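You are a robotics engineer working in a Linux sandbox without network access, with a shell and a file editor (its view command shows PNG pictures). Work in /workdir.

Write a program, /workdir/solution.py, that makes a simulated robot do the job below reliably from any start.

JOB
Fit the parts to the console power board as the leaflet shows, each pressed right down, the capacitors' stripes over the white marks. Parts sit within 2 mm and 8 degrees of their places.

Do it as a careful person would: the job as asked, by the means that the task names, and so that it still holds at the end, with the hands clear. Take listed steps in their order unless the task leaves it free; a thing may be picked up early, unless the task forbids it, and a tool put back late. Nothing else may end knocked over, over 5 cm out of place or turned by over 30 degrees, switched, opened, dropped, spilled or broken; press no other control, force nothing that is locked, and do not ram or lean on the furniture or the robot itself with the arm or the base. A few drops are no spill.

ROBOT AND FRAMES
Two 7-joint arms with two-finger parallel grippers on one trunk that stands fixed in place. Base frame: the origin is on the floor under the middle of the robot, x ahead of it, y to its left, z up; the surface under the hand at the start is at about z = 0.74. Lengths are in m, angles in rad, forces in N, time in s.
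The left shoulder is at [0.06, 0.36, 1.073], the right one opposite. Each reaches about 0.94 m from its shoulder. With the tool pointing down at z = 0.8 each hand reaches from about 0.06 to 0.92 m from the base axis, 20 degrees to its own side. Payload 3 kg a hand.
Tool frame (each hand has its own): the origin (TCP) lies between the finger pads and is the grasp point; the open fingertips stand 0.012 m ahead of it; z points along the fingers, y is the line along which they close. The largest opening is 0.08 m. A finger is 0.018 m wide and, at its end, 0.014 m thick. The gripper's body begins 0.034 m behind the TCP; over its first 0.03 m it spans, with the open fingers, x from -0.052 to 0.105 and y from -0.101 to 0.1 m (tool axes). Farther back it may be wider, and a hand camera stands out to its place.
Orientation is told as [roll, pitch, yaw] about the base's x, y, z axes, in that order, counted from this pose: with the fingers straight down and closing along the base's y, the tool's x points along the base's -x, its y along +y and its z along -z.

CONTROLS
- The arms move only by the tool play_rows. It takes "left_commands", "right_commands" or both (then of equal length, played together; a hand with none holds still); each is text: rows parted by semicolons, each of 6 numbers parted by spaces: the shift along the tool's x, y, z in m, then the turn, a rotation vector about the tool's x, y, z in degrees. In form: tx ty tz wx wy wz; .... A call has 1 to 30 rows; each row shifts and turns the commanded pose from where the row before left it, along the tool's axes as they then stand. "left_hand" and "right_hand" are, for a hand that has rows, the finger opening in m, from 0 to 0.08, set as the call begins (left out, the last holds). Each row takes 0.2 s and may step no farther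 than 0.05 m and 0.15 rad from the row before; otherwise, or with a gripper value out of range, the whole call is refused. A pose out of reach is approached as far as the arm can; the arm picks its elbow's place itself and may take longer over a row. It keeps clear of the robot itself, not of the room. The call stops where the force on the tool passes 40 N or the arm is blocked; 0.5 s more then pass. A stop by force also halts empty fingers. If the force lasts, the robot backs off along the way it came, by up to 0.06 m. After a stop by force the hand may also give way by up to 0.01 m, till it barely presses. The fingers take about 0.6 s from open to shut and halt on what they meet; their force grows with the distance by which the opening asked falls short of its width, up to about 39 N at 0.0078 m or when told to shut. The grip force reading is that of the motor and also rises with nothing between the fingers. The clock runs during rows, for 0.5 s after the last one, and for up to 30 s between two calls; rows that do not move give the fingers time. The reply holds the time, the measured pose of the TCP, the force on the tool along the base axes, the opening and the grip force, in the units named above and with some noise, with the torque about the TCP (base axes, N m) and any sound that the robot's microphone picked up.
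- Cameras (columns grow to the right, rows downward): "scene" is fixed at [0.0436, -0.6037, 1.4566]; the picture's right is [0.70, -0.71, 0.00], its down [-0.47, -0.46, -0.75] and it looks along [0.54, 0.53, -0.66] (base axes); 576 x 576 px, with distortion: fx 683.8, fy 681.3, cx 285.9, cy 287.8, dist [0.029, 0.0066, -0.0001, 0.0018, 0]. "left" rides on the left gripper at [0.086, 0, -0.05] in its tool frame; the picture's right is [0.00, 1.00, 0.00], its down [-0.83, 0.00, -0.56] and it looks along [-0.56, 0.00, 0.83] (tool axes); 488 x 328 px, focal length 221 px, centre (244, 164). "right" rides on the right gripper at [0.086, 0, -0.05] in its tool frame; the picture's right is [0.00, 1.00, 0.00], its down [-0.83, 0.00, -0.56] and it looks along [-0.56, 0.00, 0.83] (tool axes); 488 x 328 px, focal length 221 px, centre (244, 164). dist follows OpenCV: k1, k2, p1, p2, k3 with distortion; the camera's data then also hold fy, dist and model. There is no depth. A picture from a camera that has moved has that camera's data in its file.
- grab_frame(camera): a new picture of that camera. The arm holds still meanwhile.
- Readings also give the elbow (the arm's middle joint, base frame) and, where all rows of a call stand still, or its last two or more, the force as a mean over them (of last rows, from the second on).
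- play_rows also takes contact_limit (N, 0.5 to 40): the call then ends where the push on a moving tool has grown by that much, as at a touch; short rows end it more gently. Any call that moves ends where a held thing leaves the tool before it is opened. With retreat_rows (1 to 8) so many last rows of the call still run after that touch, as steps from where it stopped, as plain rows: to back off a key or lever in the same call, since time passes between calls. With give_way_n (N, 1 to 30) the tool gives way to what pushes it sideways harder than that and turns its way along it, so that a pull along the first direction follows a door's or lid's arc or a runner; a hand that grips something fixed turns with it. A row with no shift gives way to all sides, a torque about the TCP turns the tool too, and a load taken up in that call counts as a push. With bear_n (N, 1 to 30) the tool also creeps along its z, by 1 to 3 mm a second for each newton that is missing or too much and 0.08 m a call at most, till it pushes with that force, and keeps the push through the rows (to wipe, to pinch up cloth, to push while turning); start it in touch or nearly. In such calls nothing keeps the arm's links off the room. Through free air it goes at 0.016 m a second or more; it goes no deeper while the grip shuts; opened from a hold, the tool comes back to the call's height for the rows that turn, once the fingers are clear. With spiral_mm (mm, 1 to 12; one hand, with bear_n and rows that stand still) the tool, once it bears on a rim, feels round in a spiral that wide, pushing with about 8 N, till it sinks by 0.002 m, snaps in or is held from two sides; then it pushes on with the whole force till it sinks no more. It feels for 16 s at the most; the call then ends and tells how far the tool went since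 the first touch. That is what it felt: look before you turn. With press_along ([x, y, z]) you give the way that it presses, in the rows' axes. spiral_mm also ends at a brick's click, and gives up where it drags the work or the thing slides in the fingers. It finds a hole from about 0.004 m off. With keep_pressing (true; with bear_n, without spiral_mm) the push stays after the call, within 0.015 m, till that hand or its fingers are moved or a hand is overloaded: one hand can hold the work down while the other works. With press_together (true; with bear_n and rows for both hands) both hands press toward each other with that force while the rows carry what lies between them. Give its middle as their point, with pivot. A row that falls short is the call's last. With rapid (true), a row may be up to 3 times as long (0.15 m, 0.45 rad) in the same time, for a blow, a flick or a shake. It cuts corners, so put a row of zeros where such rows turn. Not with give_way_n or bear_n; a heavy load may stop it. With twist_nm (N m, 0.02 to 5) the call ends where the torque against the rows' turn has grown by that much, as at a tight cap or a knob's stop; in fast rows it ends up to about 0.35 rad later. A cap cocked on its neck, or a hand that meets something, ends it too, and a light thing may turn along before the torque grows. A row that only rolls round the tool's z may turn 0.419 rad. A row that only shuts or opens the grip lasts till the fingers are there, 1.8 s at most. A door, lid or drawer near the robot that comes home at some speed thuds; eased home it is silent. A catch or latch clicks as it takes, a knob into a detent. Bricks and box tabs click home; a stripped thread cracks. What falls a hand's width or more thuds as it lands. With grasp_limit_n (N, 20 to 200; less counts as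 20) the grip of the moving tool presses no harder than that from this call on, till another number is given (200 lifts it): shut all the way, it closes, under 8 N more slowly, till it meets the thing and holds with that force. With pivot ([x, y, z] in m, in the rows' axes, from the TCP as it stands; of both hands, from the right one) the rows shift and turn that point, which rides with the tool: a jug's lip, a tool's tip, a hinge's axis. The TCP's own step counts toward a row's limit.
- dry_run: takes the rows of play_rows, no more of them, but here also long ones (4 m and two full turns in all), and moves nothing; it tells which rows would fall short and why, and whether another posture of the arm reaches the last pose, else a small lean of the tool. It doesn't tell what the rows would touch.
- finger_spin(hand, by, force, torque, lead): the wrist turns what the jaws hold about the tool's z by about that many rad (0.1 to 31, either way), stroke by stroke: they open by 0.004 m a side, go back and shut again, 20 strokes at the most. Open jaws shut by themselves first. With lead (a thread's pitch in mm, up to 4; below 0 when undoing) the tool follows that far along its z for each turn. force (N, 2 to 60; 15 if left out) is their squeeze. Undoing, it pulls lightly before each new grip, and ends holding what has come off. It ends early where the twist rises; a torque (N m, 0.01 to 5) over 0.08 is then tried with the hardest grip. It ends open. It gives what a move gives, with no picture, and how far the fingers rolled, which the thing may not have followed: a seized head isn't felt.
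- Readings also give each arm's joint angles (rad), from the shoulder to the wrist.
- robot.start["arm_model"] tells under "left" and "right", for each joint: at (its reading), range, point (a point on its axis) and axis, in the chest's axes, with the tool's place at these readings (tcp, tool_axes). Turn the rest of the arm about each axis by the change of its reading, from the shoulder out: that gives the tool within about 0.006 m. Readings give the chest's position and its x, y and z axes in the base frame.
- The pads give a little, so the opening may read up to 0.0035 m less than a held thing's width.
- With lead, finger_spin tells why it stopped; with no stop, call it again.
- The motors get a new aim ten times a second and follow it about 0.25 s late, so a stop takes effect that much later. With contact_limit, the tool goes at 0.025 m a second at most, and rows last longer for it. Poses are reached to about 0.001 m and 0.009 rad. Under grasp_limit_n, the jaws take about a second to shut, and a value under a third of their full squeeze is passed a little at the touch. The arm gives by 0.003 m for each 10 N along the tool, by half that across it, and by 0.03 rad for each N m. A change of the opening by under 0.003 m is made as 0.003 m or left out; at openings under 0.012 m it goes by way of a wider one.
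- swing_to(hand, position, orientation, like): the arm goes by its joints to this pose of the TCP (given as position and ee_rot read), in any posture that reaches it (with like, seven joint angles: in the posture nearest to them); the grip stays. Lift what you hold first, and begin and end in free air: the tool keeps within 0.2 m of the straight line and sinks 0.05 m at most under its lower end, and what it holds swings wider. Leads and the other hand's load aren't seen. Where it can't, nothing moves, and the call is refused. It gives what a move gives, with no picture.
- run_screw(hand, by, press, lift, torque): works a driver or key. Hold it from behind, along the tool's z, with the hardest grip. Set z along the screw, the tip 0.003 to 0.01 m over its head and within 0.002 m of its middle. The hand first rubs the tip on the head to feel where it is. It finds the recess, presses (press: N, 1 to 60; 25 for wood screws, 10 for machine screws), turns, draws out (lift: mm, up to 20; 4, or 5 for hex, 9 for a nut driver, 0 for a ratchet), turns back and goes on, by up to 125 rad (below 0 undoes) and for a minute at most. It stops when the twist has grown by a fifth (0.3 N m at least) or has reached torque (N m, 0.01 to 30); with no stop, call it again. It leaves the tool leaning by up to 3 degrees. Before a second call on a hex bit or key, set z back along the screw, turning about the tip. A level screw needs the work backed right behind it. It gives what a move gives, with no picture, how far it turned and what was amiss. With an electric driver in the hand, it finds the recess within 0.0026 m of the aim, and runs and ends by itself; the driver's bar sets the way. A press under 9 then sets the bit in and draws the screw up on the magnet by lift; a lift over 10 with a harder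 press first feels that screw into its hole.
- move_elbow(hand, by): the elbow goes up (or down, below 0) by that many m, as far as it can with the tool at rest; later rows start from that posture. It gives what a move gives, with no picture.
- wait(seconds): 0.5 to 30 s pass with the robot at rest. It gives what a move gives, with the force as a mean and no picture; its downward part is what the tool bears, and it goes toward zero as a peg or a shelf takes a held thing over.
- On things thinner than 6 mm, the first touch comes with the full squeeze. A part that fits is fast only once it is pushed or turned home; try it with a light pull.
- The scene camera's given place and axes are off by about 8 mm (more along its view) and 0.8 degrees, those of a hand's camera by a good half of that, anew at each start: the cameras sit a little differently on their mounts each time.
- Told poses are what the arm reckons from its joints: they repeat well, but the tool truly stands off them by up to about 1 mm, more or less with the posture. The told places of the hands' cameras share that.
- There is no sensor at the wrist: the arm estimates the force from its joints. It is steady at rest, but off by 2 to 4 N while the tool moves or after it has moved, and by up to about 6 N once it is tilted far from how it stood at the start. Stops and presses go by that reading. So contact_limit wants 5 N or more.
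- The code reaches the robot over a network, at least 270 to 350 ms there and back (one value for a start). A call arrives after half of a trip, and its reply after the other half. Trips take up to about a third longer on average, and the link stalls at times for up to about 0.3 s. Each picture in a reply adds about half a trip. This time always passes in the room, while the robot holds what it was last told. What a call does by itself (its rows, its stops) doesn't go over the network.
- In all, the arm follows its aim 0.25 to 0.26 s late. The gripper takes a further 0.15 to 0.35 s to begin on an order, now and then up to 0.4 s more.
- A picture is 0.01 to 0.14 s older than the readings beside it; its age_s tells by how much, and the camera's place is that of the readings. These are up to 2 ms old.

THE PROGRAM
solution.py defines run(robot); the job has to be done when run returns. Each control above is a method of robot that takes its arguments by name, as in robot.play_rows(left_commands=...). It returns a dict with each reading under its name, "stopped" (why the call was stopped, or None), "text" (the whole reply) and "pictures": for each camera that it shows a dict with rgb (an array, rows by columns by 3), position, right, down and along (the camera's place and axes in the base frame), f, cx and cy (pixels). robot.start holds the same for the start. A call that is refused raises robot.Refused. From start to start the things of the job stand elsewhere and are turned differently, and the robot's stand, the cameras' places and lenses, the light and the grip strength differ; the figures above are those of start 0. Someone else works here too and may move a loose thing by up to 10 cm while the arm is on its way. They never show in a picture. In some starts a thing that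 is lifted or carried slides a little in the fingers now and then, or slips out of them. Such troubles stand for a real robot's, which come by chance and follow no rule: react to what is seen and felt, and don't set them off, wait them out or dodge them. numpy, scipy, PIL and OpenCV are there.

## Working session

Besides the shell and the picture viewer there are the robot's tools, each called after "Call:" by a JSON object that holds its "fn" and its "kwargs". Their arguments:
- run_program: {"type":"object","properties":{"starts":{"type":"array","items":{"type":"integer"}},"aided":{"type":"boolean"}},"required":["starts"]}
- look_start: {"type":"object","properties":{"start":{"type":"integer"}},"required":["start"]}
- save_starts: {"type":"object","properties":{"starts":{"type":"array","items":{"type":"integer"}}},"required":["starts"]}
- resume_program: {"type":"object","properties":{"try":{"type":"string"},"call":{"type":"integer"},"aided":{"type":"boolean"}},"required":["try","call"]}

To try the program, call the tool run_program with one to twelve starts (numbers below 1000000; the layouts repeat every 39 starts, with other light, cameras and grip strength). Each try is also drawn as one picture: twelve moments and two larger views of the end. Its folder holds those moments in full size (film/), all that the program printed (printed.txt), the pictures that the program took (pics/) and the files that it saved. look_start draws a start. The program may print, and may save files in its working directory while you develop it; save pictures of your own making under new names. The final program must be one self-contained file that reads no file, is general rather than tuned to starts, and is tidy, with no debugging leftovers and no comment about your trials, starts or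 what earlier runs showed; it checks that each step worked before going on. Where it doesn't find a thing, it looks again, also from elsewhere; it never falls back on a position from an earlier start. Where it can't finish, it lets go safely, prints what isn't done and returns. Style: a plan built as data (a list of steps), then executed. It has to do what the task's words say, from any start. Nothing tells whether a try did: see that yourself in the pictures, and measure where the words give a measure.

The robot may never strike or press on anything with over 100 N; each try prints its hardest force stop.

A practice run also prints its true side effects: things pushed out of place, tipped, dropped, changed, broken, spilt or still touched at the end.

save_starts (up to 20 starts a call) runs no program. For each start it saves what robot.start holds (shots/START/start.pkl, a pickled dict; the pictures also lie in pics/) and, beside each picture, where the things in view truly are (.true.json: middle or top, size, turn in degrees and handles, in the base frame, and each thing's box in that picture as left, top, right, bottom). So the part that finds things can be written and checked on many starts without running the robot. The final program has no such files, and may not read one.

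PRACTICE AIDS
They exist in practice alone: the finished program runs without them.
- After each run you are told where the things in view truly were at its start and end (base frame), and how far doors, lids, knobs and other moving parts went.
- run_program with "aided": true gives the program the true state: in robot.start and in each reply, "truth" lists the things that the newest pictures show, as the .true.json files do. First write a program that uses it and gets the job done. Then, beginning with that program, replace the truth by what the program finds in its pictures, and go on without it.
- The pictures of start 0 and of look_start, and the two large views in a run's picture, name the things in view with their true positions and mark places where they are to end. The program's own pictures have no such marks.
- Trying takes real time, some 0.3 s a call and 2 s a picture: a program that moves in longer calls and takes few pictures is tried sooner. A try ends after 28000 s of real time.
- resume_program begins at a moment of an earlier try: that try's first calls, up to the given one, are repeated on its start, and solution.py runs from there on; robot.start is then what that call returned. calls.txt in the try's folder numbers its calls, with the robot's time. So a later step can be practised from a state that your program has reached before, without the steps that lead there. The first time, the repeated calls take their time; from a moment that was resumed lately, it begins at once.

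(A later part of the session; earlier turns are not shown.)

View /workdir/v/a.png

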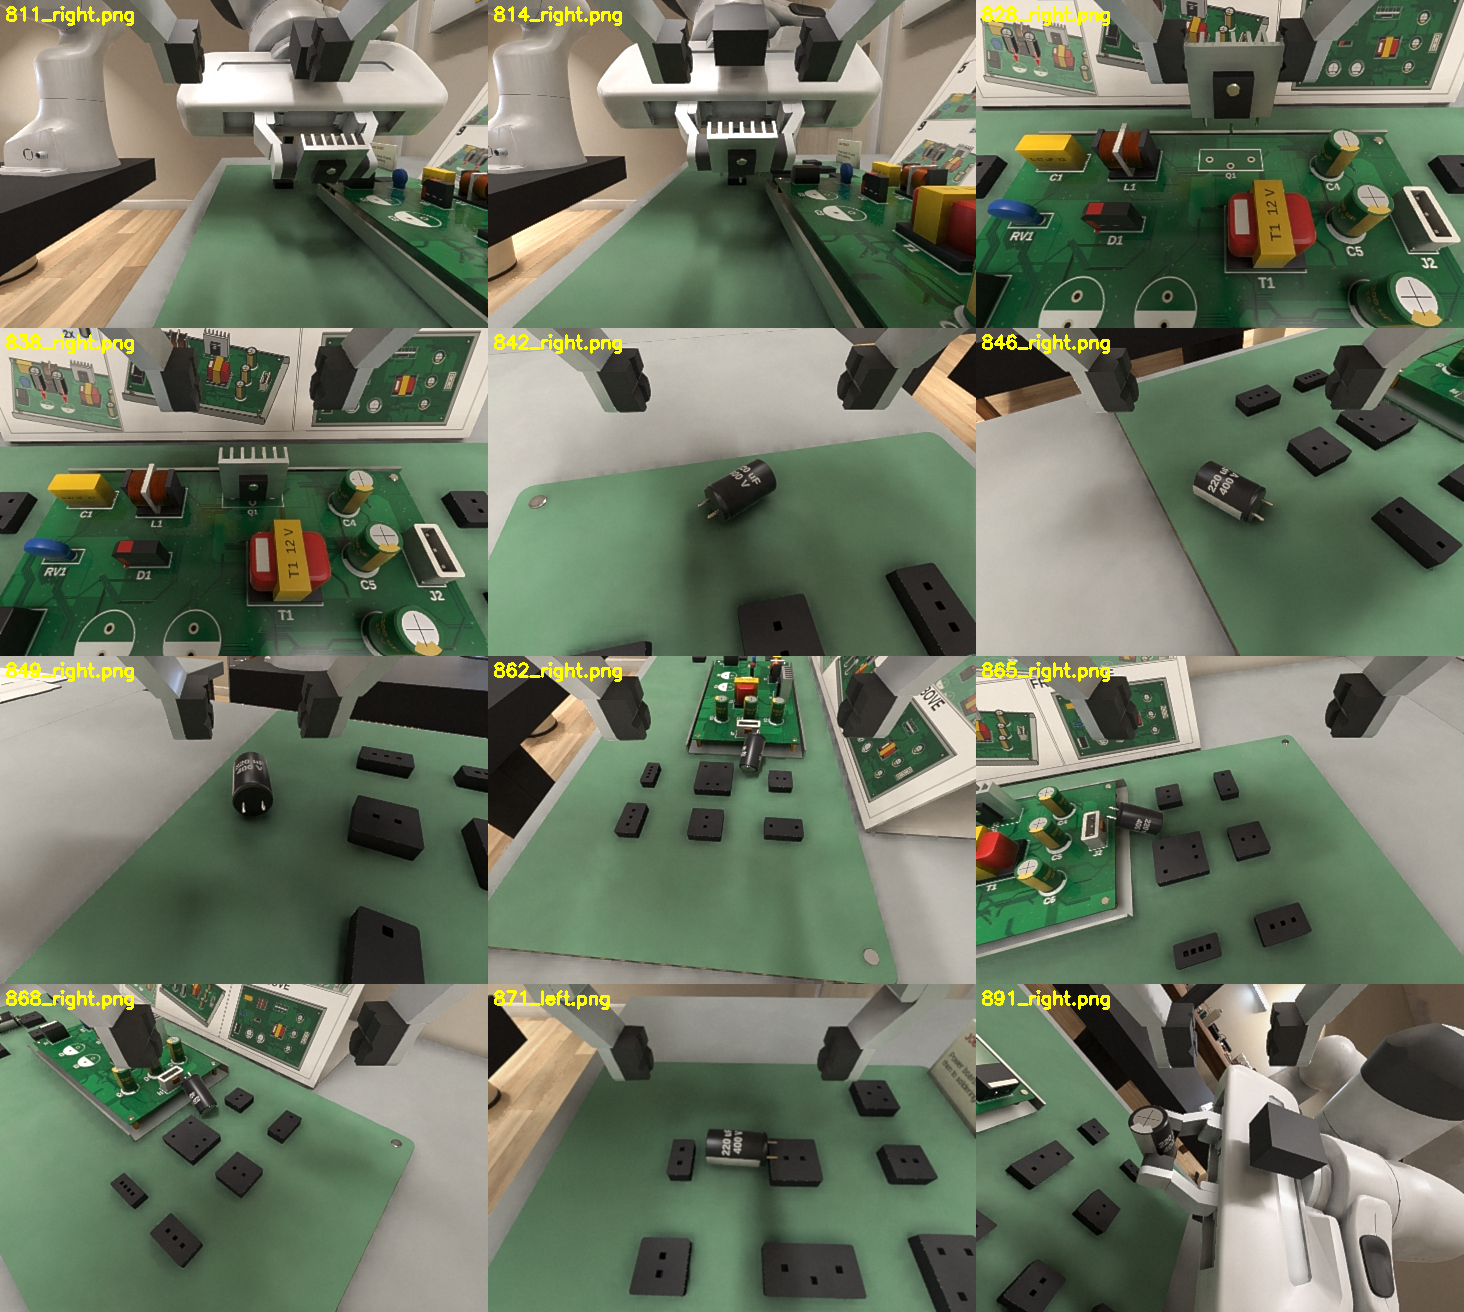

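```bash
cd /workdir && md5sum solution.py /tmp/final_v1.py && ls runs/049_start243 runs/049_start243/film | head -40 && cat runs/049_start243/printed.txt | tail -20 && wc -l src/* solution.py
```

```text
ea08d434198f820ed9954982f7b1663f  solution.py
ea08d434198f820ed9954982f7b1663f  /tmp/final_v1.py
runs/049_start243:
calls.txt
film
film.png
pics
printed.txt
solution.py

runs/049_start243/film:
00_0s.png
01_36s.png
02_74s.png
03_158s.png
04_225s.png
05_323s.png
06_453s.png
07_628s.png
08_824s.png
09_1053s.png
10_1235s.png
11_1440s.png
    22 src/00_head.py
    68 src/10_geom.py
   201 src/20_models.py
   201 src/30_board.py
   233 src/40_fit.py
   159 src/50_search.py
    98 src/60_solids.py
   284 src/65_arms.py
   406 src/70_bench.py
   414 src/75_grasps.py
   241 src/80_work.py
   495 src/85_fitter.py
    29 src/99_run.py
  2795 solution.py
  5646 total
```

```bash
cd /workdir && cat src/70_bench.py
```

```text
# ---------------------------------------------------------------------------------- the bench

PAD_BOXES = [((x - width / 2, x + width / 2), (y - depth / 2, y + depth / 2), (0, 9)) for (x, y), (width, depth) in PADS]
MAT_BOX, TICKET_BOX = (330, 150, (-8, 0)), ((-319, -241), (143, 148), (0, 47))
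TRAY_SOLIDS = sum((solid(*sides) for sides in PAD_BOXES + [MAT_BOX, TICKET_BOX]), solid(900, (-178, 600), (-40, -8)))
TRAY_SHAPE = Shape([face for sides in PAD_BOXES for face in box(*sides, "pad")] + box(*MAT_BOX, "pad", top="mat")
                   + box(*TICKET_BOX, "other") + box((-462, 500), (-173, 330), (-9, -8), "table"))
BOARD_SOLIDS = solid(119, 69, (-18, 1))
BOARD_SHAPE = Shape(box(112, 63, (-1, 0), "board") + box(121, 71, (-18, -8), "other") + box(116, 66, (-8, -1), "other"))
LEAFLET_LEAN = pose(rotation=turn(X, -20))
LEAFLET_SOLIDS = (solid(210, (0, 6), (0, 282)).at(LEAFLET_LEAN) + solid(210, (0, 193), (0, 8))
                  + solid(210, (-30, 0), (0, 282)).at(pose(193 * MM * Y, turn(X, 20))))
SURE = 40.0                     # the lead from which it is clear which way round a part is
LEAFLET_SHAPE = Shape(prism(0, [(-3, 0), (195, 0), (96, 268)], -212, 212, "other"))


@dataclass(eq=False)
class Part:
    """A part: its kind, and its pose in the frame of the base or of the tool that holds it."""
    name: str
    pose: np.ndarray
    gain: float = 0.0           # the area (mm2) that it explains in a picture
    share: float = 0.0          # the same as a share of its outline
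    ripple: float = 0.0         # the share of its outline in which the pictures show a fine pattern
    merit: float = 0.0          # the gain over all pictures, the pins counting fourfold
    end_lead: float = 0.0       # by how much all pictures so far favour it over itself upside down
    spin_lead: float = 0.0      # and over itself turned about its own axis
    planted: bool = False       # it stands with its pins in the holes of a pad

    @property
    def middle(self):
        return apply(self.pose, KINDS[self.name].middle)

    @property
    def credible(self):
        kind = KINDS[self.name]
        needed = (0.2 if self.planted else 0.45) * kind.distinct
        distinct = self.share + self.ripple > 0.45 if kind.ribbed else self.share > needed
        return distinct and self.gain > 15 and self.ripple > kind.pattern

    @property
    def standing(self):
        """How it compares with other explanations of the same spot; a part is likely to stand on its own pad."""
        return 1.3 * self.gain + 10 if self.planted else self.gain


def fitted_part(part, views, **options):
    """The part at the pose near its present one that fits the pictures best."""
    kind = KINDS[part.name]
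    T, areas = fit_shape(kind.shape, part.pose, views, **options)
    gain, cover, ripple = areas.sum(0)
    pins = sum(sign * compare(piece, T, view, steps=False, whole=kind.shape)[0][0]
               for sign, piece in ((1, kind.shape), (-1, kind.body)) for view in views)
    return replace(part, pose=T, gain=gain / max(1, np.count_nonzero(areas[:, 1])), share=gain / max(cover, 1.0),
                   ripple=ripple / max(cover, 1.0), merit=gain + 3 * pins)


def refined(part, views, **options):
    return fitted_part(part, views, stages=(1, 0.5, 0, 0, 0), **options)


def best_turned(part, rotations, views, **options):
    """The part that fits the pictures best after one of these turns about its middle, told in its own axes."""
    kind = KINDS[part.name]
    poses = [part.pose @ pose(kind.middle - rotation @ kind.middle, rotation) for rotation in rotations]
    if len(poses) > 2:
        poses.sort(key=lambda T: -sum(compare(kind.shape, T, view, 0.7, False)[0][0] for view in views))
    return max((refined(replace(part, pose=T), views, **options) for T in poses[:2]), key=lambda rival: rival.merit)


def best_lying(part, views):
    """The part as it is, or laid level on one of its sides and turned by quarters, as fits the pictures best."""
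    kind = KINDS[part.name]
    if kind.round:
        return best_turned(part, [turn(part.pose[2, :3], angle) for angle in range(0, 360, 90)], views)
    level = levelled(part)
    up = level[2, :3]
    spins = [R for R in Rotation.create_group("O").as_matrix() if any(up @ R @ rest[2] > 0.9 for rest in resting_turns(kind))]
    rivals = [fitted_part(Part(part.name, level @ pose(kind.middle - R @ kind.middle, R)), views, stages=(1,)) for R in spins]
    rivals.sort(key=lambda rival: -rival.merit)
    return max((refined(rival, views) for rival in [part, *rivals[:3]]), key=lambda rival: rival.merit)


def levelled(part):
    """The pose of a part when it is tipped about its middle on to the nearest of its sides."""
    up = part.pose[2, :3]
    side = part.pose[:3, np.argmax(np.abs(up))] * np.sign(up[np.argmax(np.abs(up))])
    tip = Rotation.align_vectors([Z], [side])[0].as_matrix()
    return pose(part.middle - tip @ part.middle, tip) @ part.pose


def best_spun(part, views, **options):
    """The part as it is, or turned about its own axis if the views make up for its lead."""
    kind = KINDS[part.name]
    if kind.either_way:
        return replace(part, spin_lead=np.inf)
    if kind.round:
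        part = best_turned(part, [turn(Z, angle) for angle in range(-30, 31, 10)], views, **options)
    rival = best_turned(part, [turn(Z, angle) for angle in (range(60, 301, 15) if kind.round else [180])], views, **options)
    lead = part.merit - rival.merit + min(part.spin_lead, 2 * SURE)
    trace("    spin", round(part.merit), round(rival.merit), round(angle_between(part.pose, rival.pose)), "had", round(min(999, part.spin_lead)), "now", round(lead))  # DBG
    return replace(part if lead > 0 else rival, spin_lead=abs(lead))


def best_way_round(part, views, **options):
    """The part as it is, or turned in one of the ways that look nearly alike if the views make up for its leads."""
    part = best_spun(part, views, **options)
    flips = [turn(Z, angle) @ turn(X, 180) for angle in range(0, 360, 20 if KINDS[part.name].round else 180)]
    rival = best_turned(part, flips, views, **options)
    lead = part.merit - rival.merit + min(part.end_lead, 2 * SURE)
    trace("    ends", round(part.merit), round(rival.merit), "had", round(min(999, part.end_lead)), "now", round(lead))  # DBG
    if lead > 0:
        return replace(part, end_lead=lead)
    return best_spun(replace(rival, end_lead=-lead, spin_lead=0.0), views, **options)


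def align(guess, inner, outer, views, images, reach, swing=4.0):
    """The pose on the table at which the images are highest at `inner` points and lowest at `outer` ones."""
    for step, shift, twist, spin in ((6 * MM, reach, 2.0, swing), (2 * MM, 6 * MM, 0.8, 1.6), (0.7 * MM, 1.4 * MM, 0.25, 0.5)):
        shifts, yaws = (np.arange(-round(limit / unit), round(limit / unit) + 1) * unit
                        for limit, unit in ((shift, step), (spin, twist)))
        poses = guess @ np.array([pose((x, y, 0), turn(Z, yaw)) for yaw in yaws for x in shifts for y in shifts])
        scores = np.zeros(len(poses))
        for batch in np.array_split(np.arange(len(poses)), len(yaws)):
            sides = [points @ poses[batch, :3, :3].transpose(0, 2, 1) + poses[batch, None, :3, 3] for points in (inner, outer)]
            for view, image in zip(views, images):
                (high, seen), (low, also_seen) = (view.sample(image, points) for points in sides)
                scores[batch] += np.sum(np.tanh(high - low) * (seen & also_seen), 1)
        guess = poses[np.argmax(scores)]
    return guess


class Bench:
    """What is known of the things on the table."""

    def __init__(self, board):
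        self.board = board
        self.tray = board @ pose((0, -40 * MM, -BOARD_HEIGHT))
        self.leaflet = board @ pose((0, 118.5 * MM, -BOARD_HEIGHT - MAT_THICKNESS))
        self.leaflet_found = False
        self.loose = []
        self.fitted = []
        self.fumbles = []           # poses of the tool at which it failed to take a part
        self.refuted = []           # kinds and points of parts that a closer look did not bear out

    def seat(self, place):
        """The pose of the part that belongs on a footprint."""
        return self.board @ pose((*np.array(PLACES[place][1]) * MM, 0))

    def fixtures(self):
        shifts = [0.0] if self.leaflet_found else [-0.12, 0.12]
        solids = (TRAY_SOLIDS.at(self.tray) + BOARD_SOLIDS.at(self.board)
                  + LEAFLET_SOLIDS.at([self.leaflet @ pose(shift * X) for shift in shifts]))
        for place in self.fitted:
            solids += part_solids(PLACES[place][0], False).at(self.seat(place))
        return solids

    def obstacles(self, *but):
        return sum((part_solids(part.name).at(part.pose) for part in self.loose if part not in but), self.fixtures())

    def locate_tray(self, views):
        """The tray, by its dark pads on the green mat."""
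        sides = np.array([(1, 0), (-1, 0), (0, 1), (0, -1)])
        inner, outer = (np.array([[*np.add(middle, side * (np.array(size) / 2 + margin)), height]
                                  for middle, size in PADS for side in sides]) * MM
                        for margin, height in ((-2, 9), (2, 0)))
        images = [-2.5 * blurred(view.colours[..., 1], 1.2) for view in views]
        self.tray = align(self.tray, inner, outer, views, images, 0.05)

    def locate_leaflet(self, views):
        """The leaflet, by its white margin."""
        inner, outer = (apply(LEAFLET_LEAN, np.array(
            [(side * (210 + margin), 0, height) for side in (-1, 1) for height in range(10, 150, 12)]
            + [(along, 0, 2 - margin) for along in range(-200, 201, 25)]) * MM) for margin in (-4, 4))
        images = [6 * np.log(blurred(view.rgb[..., 0] + np.float32(20), 0.8)) for view in views]
        self.leaflet = align(self.leaflet, inner, outer, views, images, 0.11)
        self.leaflet_found = True

    def locate_board(self, views):
        """The board, by the edge of its deep green."""
        edge = [((x, side * 63), (0, side)) for x in range(-100, 101, 10) for side in (1, -1)]
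        edge += [((side * 112, y), (side, 0)) for y in range(-50, 51, 6) for side in (1, -1)]
        inner, outer = (np.array([[*np.add(point, np.multiply(out, margin)), 0] for point, out in edge]) * MM
                        for margin in (-3, 3))
        images = [blurred(3 * np.log((view.colours[..., 1] + 0.1) / (view.colours[..., 0] + 0.1)), 1.0) for view in views]
        self.board = align(self.board, inner, outer, views, images, 0.11, 20)

    def track_board(self, view):
        """Follow the board, which gives a little to every press, by the free footprints in a view.

        Returns False if footprints should show there and none does."""
        marks, expected = [], 0
        for place in PLACES.keys() - self.fitted:
            centre = np.array(PLACES[place][1]) * MM
            half = (np.array(KINDS[PLACES[place][0]].size[:2]) / 2 + 3) * MM
            grid = [[*(centre + half * share), 0] for share in itertools.product((-0.7, 0, 0.7), repeat=2)]
            away = np.linalg.norm(self.seat(place)[:3, 3] - view.camera[:3, 3])
            if away < 0.22 and view.sample(view.ground, apply(self.board, grid))[1].sum() >= 5:
                offset, score = match_print(view, self.board, centre, half, 8 * MM, 0.35 * MM)
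                expected += 1
                marks += [(*centre, *offset, 0.25 * MM * (away / 0.12) ** 2)] if score > 0.55 else []
                trace("      mark", place, offset * 1e3, round(score, 2), round(away, 2))  # DBG
        if not marks or len(marks) < expected / 3:
            return not expected
        x, y, dx, dy, spread = np.transpose(sorted(marks))

        def errors(v):
            return np.r_[(v[0] - v[2] * y - dx) / spread, (v[1] + v[2] * x - dy) / spread, v / (4 * MM, 4 * MM, 0.01)]

        u, v, angle = least_squares(errors, [np.median(dx), np.median(dy), 0], loss="soft_l1", x_scale=(MM, MM, 0.01)).x
        self.board = self.board @ pose((u, v, 0), turn(Z, np.degrees(angle)))
        trace("  board moved", np.array([u * 1e3, v * 1e3, np.degrees(angle)]), len(marks))  # DBG
        return True

    def board_likeness(self, views, point):
        """How alike two views show the board round a point, from -1 to 1; it is low if the board moved between them."""
        steps = np.arange(-45, 46) * MM
        grid = np.array(list(itertools.product(steps, steps, [0]))) + apply(inverse(self.board), point) * (1, 1, 0)
        grid = apply(self.board, grid[np.all(np.abs(grid[:, :2]) < BOARD_HALF - 8 * MM, 1)])
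        levels = [np.log(view.colours.mean(-1) + 0.05) for view in views]
        (first, seen), (second, also_seen) = (view.sample(band_pass(level, 1.2, 5), grid) for view, level in zip(views, levels))
        both = seen & also_seen
        return np.corrcoef(np.tanh(10 * first[both]), np.tanh(10 * second[both]))[0, 1] if both.sum() > 100 else 1.0

    def backdrop(self, view):
        """Note in a view what it shows where no loose part lies, and what may hide one."""
        things = [(TRAY_SHAPE, self.tray), (BOARD_SHAPE, self.board), (LEAFLET_SHAPE, self.leaflet)]
        things += [(KINDS[PLACES[place][0]].shape, self.seat(place)) for place in self.fitted]
        window = (0, 0, *view.rgb.shape[1::-1])
        ground, nearest = np.zeros(view.rgb.shape[:2], np.uint8), np.zeros(view.rgb.shape[:2], np.float32)
        for shape, T in things:
            labels, nearness = draw(shape, inverse(view.camera) @ T, view.lens, window)
            codes = np.array([0] + [GROUNDS.index(name if name in GROUNDS else "other") for name in shape.materials], np.uint8)
            ground, nearest = np.where(nearness > nearest, codes[labels], ground), np.maximum(nearness, nearest)
        flat = np.isin(ground, [GROUNDS.index(name) for name in ("table", "mat", "board")])
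        view.hidden = np.maximum(view.hidden, np.where(flat, 0, nearest / (1 + 4 * MM * nearest)))
        view.ground = ground.copy()
        view.ground[(ground == GROUNDS.index("board")) & (print_in_view(view, self.board) > 40)] = GROUNDS.index("other")
        for name, width in (("other", 7), ("pad", 3)):
            code = GROUNDS.index(name)
            view.ground[cv2.dilate((ground == code).astype(np.uint8), np.ones((width, width), np.uint8)) > 0] = code
        return view

    def levels(self, point, reach):
        """The heights of what a part may rest on within reach of a point."""
        spot = apply(inverse(self.tray), point)[:2]
        inside_mat = min(TRAY_HALF - np.abs(spot))
        inside_board = min(BOARD_HALF - np.abs(apply(inverse(self.board), point)[:2]))
        inside_pad = max(min(np.array(size) * MM / 2 - np.abs(spot - np.array(middle) * MM)) for middle, size in PADS)
        choices = ((-MAT_THICKNESS, inside_mat < reach), (0.0, inside_mat > -reach and inside_board < reach),
                   (PAD_HEIGHT, inside_pad > -reach / 2), (BOARD_HEIGHT, inside_board > -reach))
        return [self.tray[2, 3] + height for height, possible in choices if possible]

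    def risk(self, part, shift):
        """The cost of sliding a part that far: it may tip or roll over an edge of the mat or the table."""
        u, v, _ = apply(inverse(self.tray), part.middle + shift)
        if not (abs(u) < 0.42 and -0.135 < v < 0.3):
            return np.inf
        on_mat = part_solids(part.name).at(part.pose).extent(Z)[0] > self.tray[2, 3] - 4 * MM
        return 3.0 * (on_mat and min(TRAY_HALF - np.abs([u, v])) < (16 if KINDS[part.name].round else 8) * MM)

    def oddities(self, views, centre, half):
        """Points of the table at which the views show something that is not accounted for."""
        step, heights = 2 * MM, (2 * MM, 9 * MM, 16 * MM)
        plain = [GROUNDS.index(name) for name in ("table", "mat", "pad")]
        total = np.zeros((len(heights), *(np.round(2 * half[::-1] / step).astype(int) + 1), 2), np.float32)
        for view in views:
            smooth = blurred(view.colours, 0.7)
            scores = material_scores(smooth, pad_and_table(view))
            ripple = blurred(np.abs(smooth[..., 1] - blurred(smooth[..., 1], 3)), 1.5)
            table, mat = (cv2.erode((view.ground == GROUNDS.index(name)).astype(np.uint8), np.ones((9, 9), np.uint8))
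                          for name in ("table", "mat"))
            odd = np.maximum(scores[..., -1] - mat * scores[..., NAMES.index("mat")], table * np.minimum(4 * ripple, 0.6))
            for part in self.loose:
                labels = draw(KINDS[part.name].shape, inverse(view.camera) @ part.pose, view.lens, (0, 0, *odd.shape[::-1]))[0]
                odd[cv2.dilate(labels, np.ones((7, 7), np.uint8)) > 0] = 0
            usable = np.isin(view.ground, plain) & (view.hidden * (view.camera[2, 3] - self.tray[2, 3] - 0.03) < 1)
            image = np.dstack([odd * usable, usable]).astype(np.float32)
            total += np.array([view.flat(image, self.tray @ pose(height * Z), centre, half, step) for height in heights])
        level = np.max([blurred(layer[..., 0] / np.maximum(layer[..., 1], 0.9), 2) for layer in total], 0)
        rows, columns = np.nonzero((level == cv2.dilate(level, np.ones((13, 13), np.uint8))) & (level > 0.2))
        order = np.argsort(-level[rows, columns])
        spots = np.column_stack([columns, rows])[order] * step + centre - half
        return apply(self.tray, np.column_stack([spots, np.full(len(spots), 8 * MM)]))

    @staticmethod
    def best_views(views, point, count=4):
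        """The nearest views that show a point and the space round it."""
        around = point + 12 * MM * np.array([X, Y, -X, -Y]) + 4 * MM * Z
        good = [view for view in views if view.sample(view.ground, around)[1].sum() >= 3]
        return sorted(good, key=lambda view: np.sum((view.camera[:3, 3] - point) ** 2) / (view.camera[2, 3] - point[2]))[:count]

    def planted(self, names, views, point, reach):
        """The parts, each in its likeliest turn, that could stand with their pins in a pad near a point."""
        parts = []
        for (middle, size), name in itertools.product(PADS, names):
            kind, top = KINDS[name], self.tray @ pose(np.array([*middle, 9]) * MM)
            yaws = [yaw for yaw in range(0, 180 if kind.either_way else 360, 90)
                    if np.allclose(np.roll(size, yaw // 90), np.add(kind.size[:2], 8), atol=0.5)]
            if yaws and np.linalg.norm((top[:3, 3] - point)[:2]) < reach + 5 * MM:
                on_pad = Shape(kind.faces + box(kind.size[0] / 2 + 4, kind.size[1] / 2 + 4, (-9, 0), "black"))
                poses = [fit_shape(on_pad, top @ pose(rotation=turn(Z, yaw)), views, (3, 3, 0.1, 0.1, 0.1, 0.3),
                                   stages=(1.5, 1, 0.5, 0))[0] for yaw in yaws]
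                *rivals, best = sorted((fitted_part(Part(name, T), views, stages=()) for T in poses), key=lambda part: part.merit)
                lead = best.merit - rivals[-1].merit if rivals else np.inf
                parts.append(replace(best, end_lead=np.inf, spin_lead=lead, planted=True))
        return parts

    def identify(self, names, views, point, reach):
        """The kinds and poses of parts that explain the views round a point, the best first."""
        fixed = self.fixtures()
        proposals = [Part(name, T) for _, name, T in propose(names, views, point[:2], reach, self.levels(point, reach))
                     if gaps(part_solids(name, False), T, fixed)[0] > -7 * MM]
        kinds = list(dict.fromkeys(part.name for part in proposals))
        tries = [part for kind, count in zip(kinds, (3, 2, 2, 1) if len(kinds) > 1 else (5,))
                 for part in [part for part in proposals if part.name == kind][:count]]
        rough = sorted((fitted_part(part, views, stages=(1.5, 1.5, 1, 0.5, 0)) for part in tries), key=lambda part: -part.gain)
        lying = [part for part in (refined(part, views) for part in rough[:2]) if part.credible and self.can_rest(part)]
        planted = [part for part in self.planted(names, views, point, reach) if part.credible]
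        return sorted(sorted(lying, key=lambda part: part.gain)[-1:] + planted, key=lambda part: -part.standing)

    def can_rest(self, part):
        """Whether a part lies on the fixed things, neither deep inside them nor in the air."""
        fixed = self.fixtures()
        return (gaps(part_solids(part.name, False), part.pose, fixed)[0] > -5 * MM
                and gaps(part_solids(part.name), part.pose, fixed)[0] < 6 * MM)

    def clashes(self, part):
        """The loose parts that would share their room with this one."""
        body = part_solids(part.name, False)
        return [other for other in self.loose
                if gaps(body, part.pose, part_solids(other.name, False).at(other.pose))[0] < -4 * MM]

    def admit(self, part):
        """Count a part among the loose ones, unless it is doubtful or another explains its place better."""
        if part.credible and all(part.standing > rival.standing for rival in self.clashes(part)):
            self.loose = [other for other in self.loose if other not in self.clashes(part)] + [part]

    def discover(self, views, centre, half):
        """Add the parts that the views show in a region of the tray's frame and that are not yet known."""
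        for spot in self.oddities(views, np.asarray(centre), np.asarray(half)):
            near = self.best_views(views, spot)
            if near and all(np.linalg.norm((part.middle - spot)[:2]) > 16 * MM for part in self.loose):
                for part in self.identify(self.wanted(), near, spot, 12 * MM):
                    trace("  spot", spot * 1e3, len(near), part.name, part.middle * 1e3, round(part.gain), round(part.share, 2), part.planted)  # DBG
                    self.admit(part)

    def comb(self, name, views, centre, half):
        """Try one kind of part all over a region of the tray's frame, also where it would not stand out."""
        found, pitch = [], 0.06
        counts = np.ceil(2 * np.asarray(half) / pitch)
        for offset in itertools.product(*(np.arange(count) - (count - 1) / 2 for count in counts)):
            spot = apply(self.tray, (*(centre + pitch * np.array(offset)), BOARD_HEIGHT + 8 * MM))
            near = self.best_views(views, spot)
            found += self.identify([name], near, spot, pitch / 2) if len(near) > 1 else []
        found = [part for part in found if not self.clashes(part) and not self.is_refuted(part)]
        trace("  combed", [(part.middle * 1e3, round(part.gain), round(part.share, 2)) for part in found])  # DBG
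        if found:
            self.admit(max(found, key=lambda part: part.gain))

    def is_refuted(self, part):
        return any(name == part.name and np.linalg.norm(point - part.middle) < 12 * MM for name, point in self.refuted)

    def review(self, views, target):
        """Check the parts round a target against new, close views; return the target as it now lies, or None."""
        point = target.middle
        self.loose = [part for part in self.loose if part is not target]
        for part in list(self.loose):
            near = self.best_views(views, part.middle)
            if near and np.linalg.norm(part.middle - point) < 0.08:
                fresh = fitted_part(part, near, stages=(1, 0.5, 0) if len(near) > 1 and not part.planted else ())
                self.loose.remove(part)
                self.loose += [fresh] if fresh.credible or (part.planted and fresh.gain > 0) else []
        near = self.best_views(views, point)
        if len(near) > 1:
            kept = fitted_part(Part(target.name, target.pose), near)
            for part in [kept] * int(self.can_rest(kept)) + self.identify(self.wanted(), near, point, 7 * MM):
                self.admit(part)
        self.discover(views, apply(inverse(self.tray), point)[:2], (0.09, 0.09))
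        for part in self.candidates(target.name):
            near = self.best_views(views, part.middle)
            if np.linalg.norm(part.middle - point) < 25 * MM and len(near) > 1:
                self.loose.remove(part)
                if not part.planted:
                    part = best_way_round(best_lying(Part(part.name, part.pose), near), near)
                trace("  review", part.name, part.middle * 1e3, part.pose[2, :3], round(part.gain), round(part.share, 2), part.planted, round(min(part.spin_lead, 999)))  # DBG
                self.loose.append(part)
                return part
        self.refuted.append((target.name, point))
        return None

    def candidates(self, name):
        """The loose parts of a kind, the most convincing first, and no more than there can be."""
        parts = sorted((part for part in self.loose if part.name == name), key=lambda part: -part.share)
        return parts[:sum(kind == name and place not in self.fitted for place, (kind, _) in PLACES.items())]

    def near(self, point, reach=45 * MM):
        """The loose parts that may keep the fingers from a point, the nearest first."""
        parts = sorted((part for name in self.wanted() for part in self.candidates(name)),
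                       key=lambda part: np.linalg.norm(part.middle - point))
        return [part for part in parts if np.linalg.norm(part.middle - point) < reach and part.middle[2] > point[2] - 5 * MM]

    def wanted(self):
        """The kinds of the parts that are not yet fitted."""
        return list(dict.fromkeys(kind for place, (kind, _) in PLACES.items() if place not in self.fitted))
```

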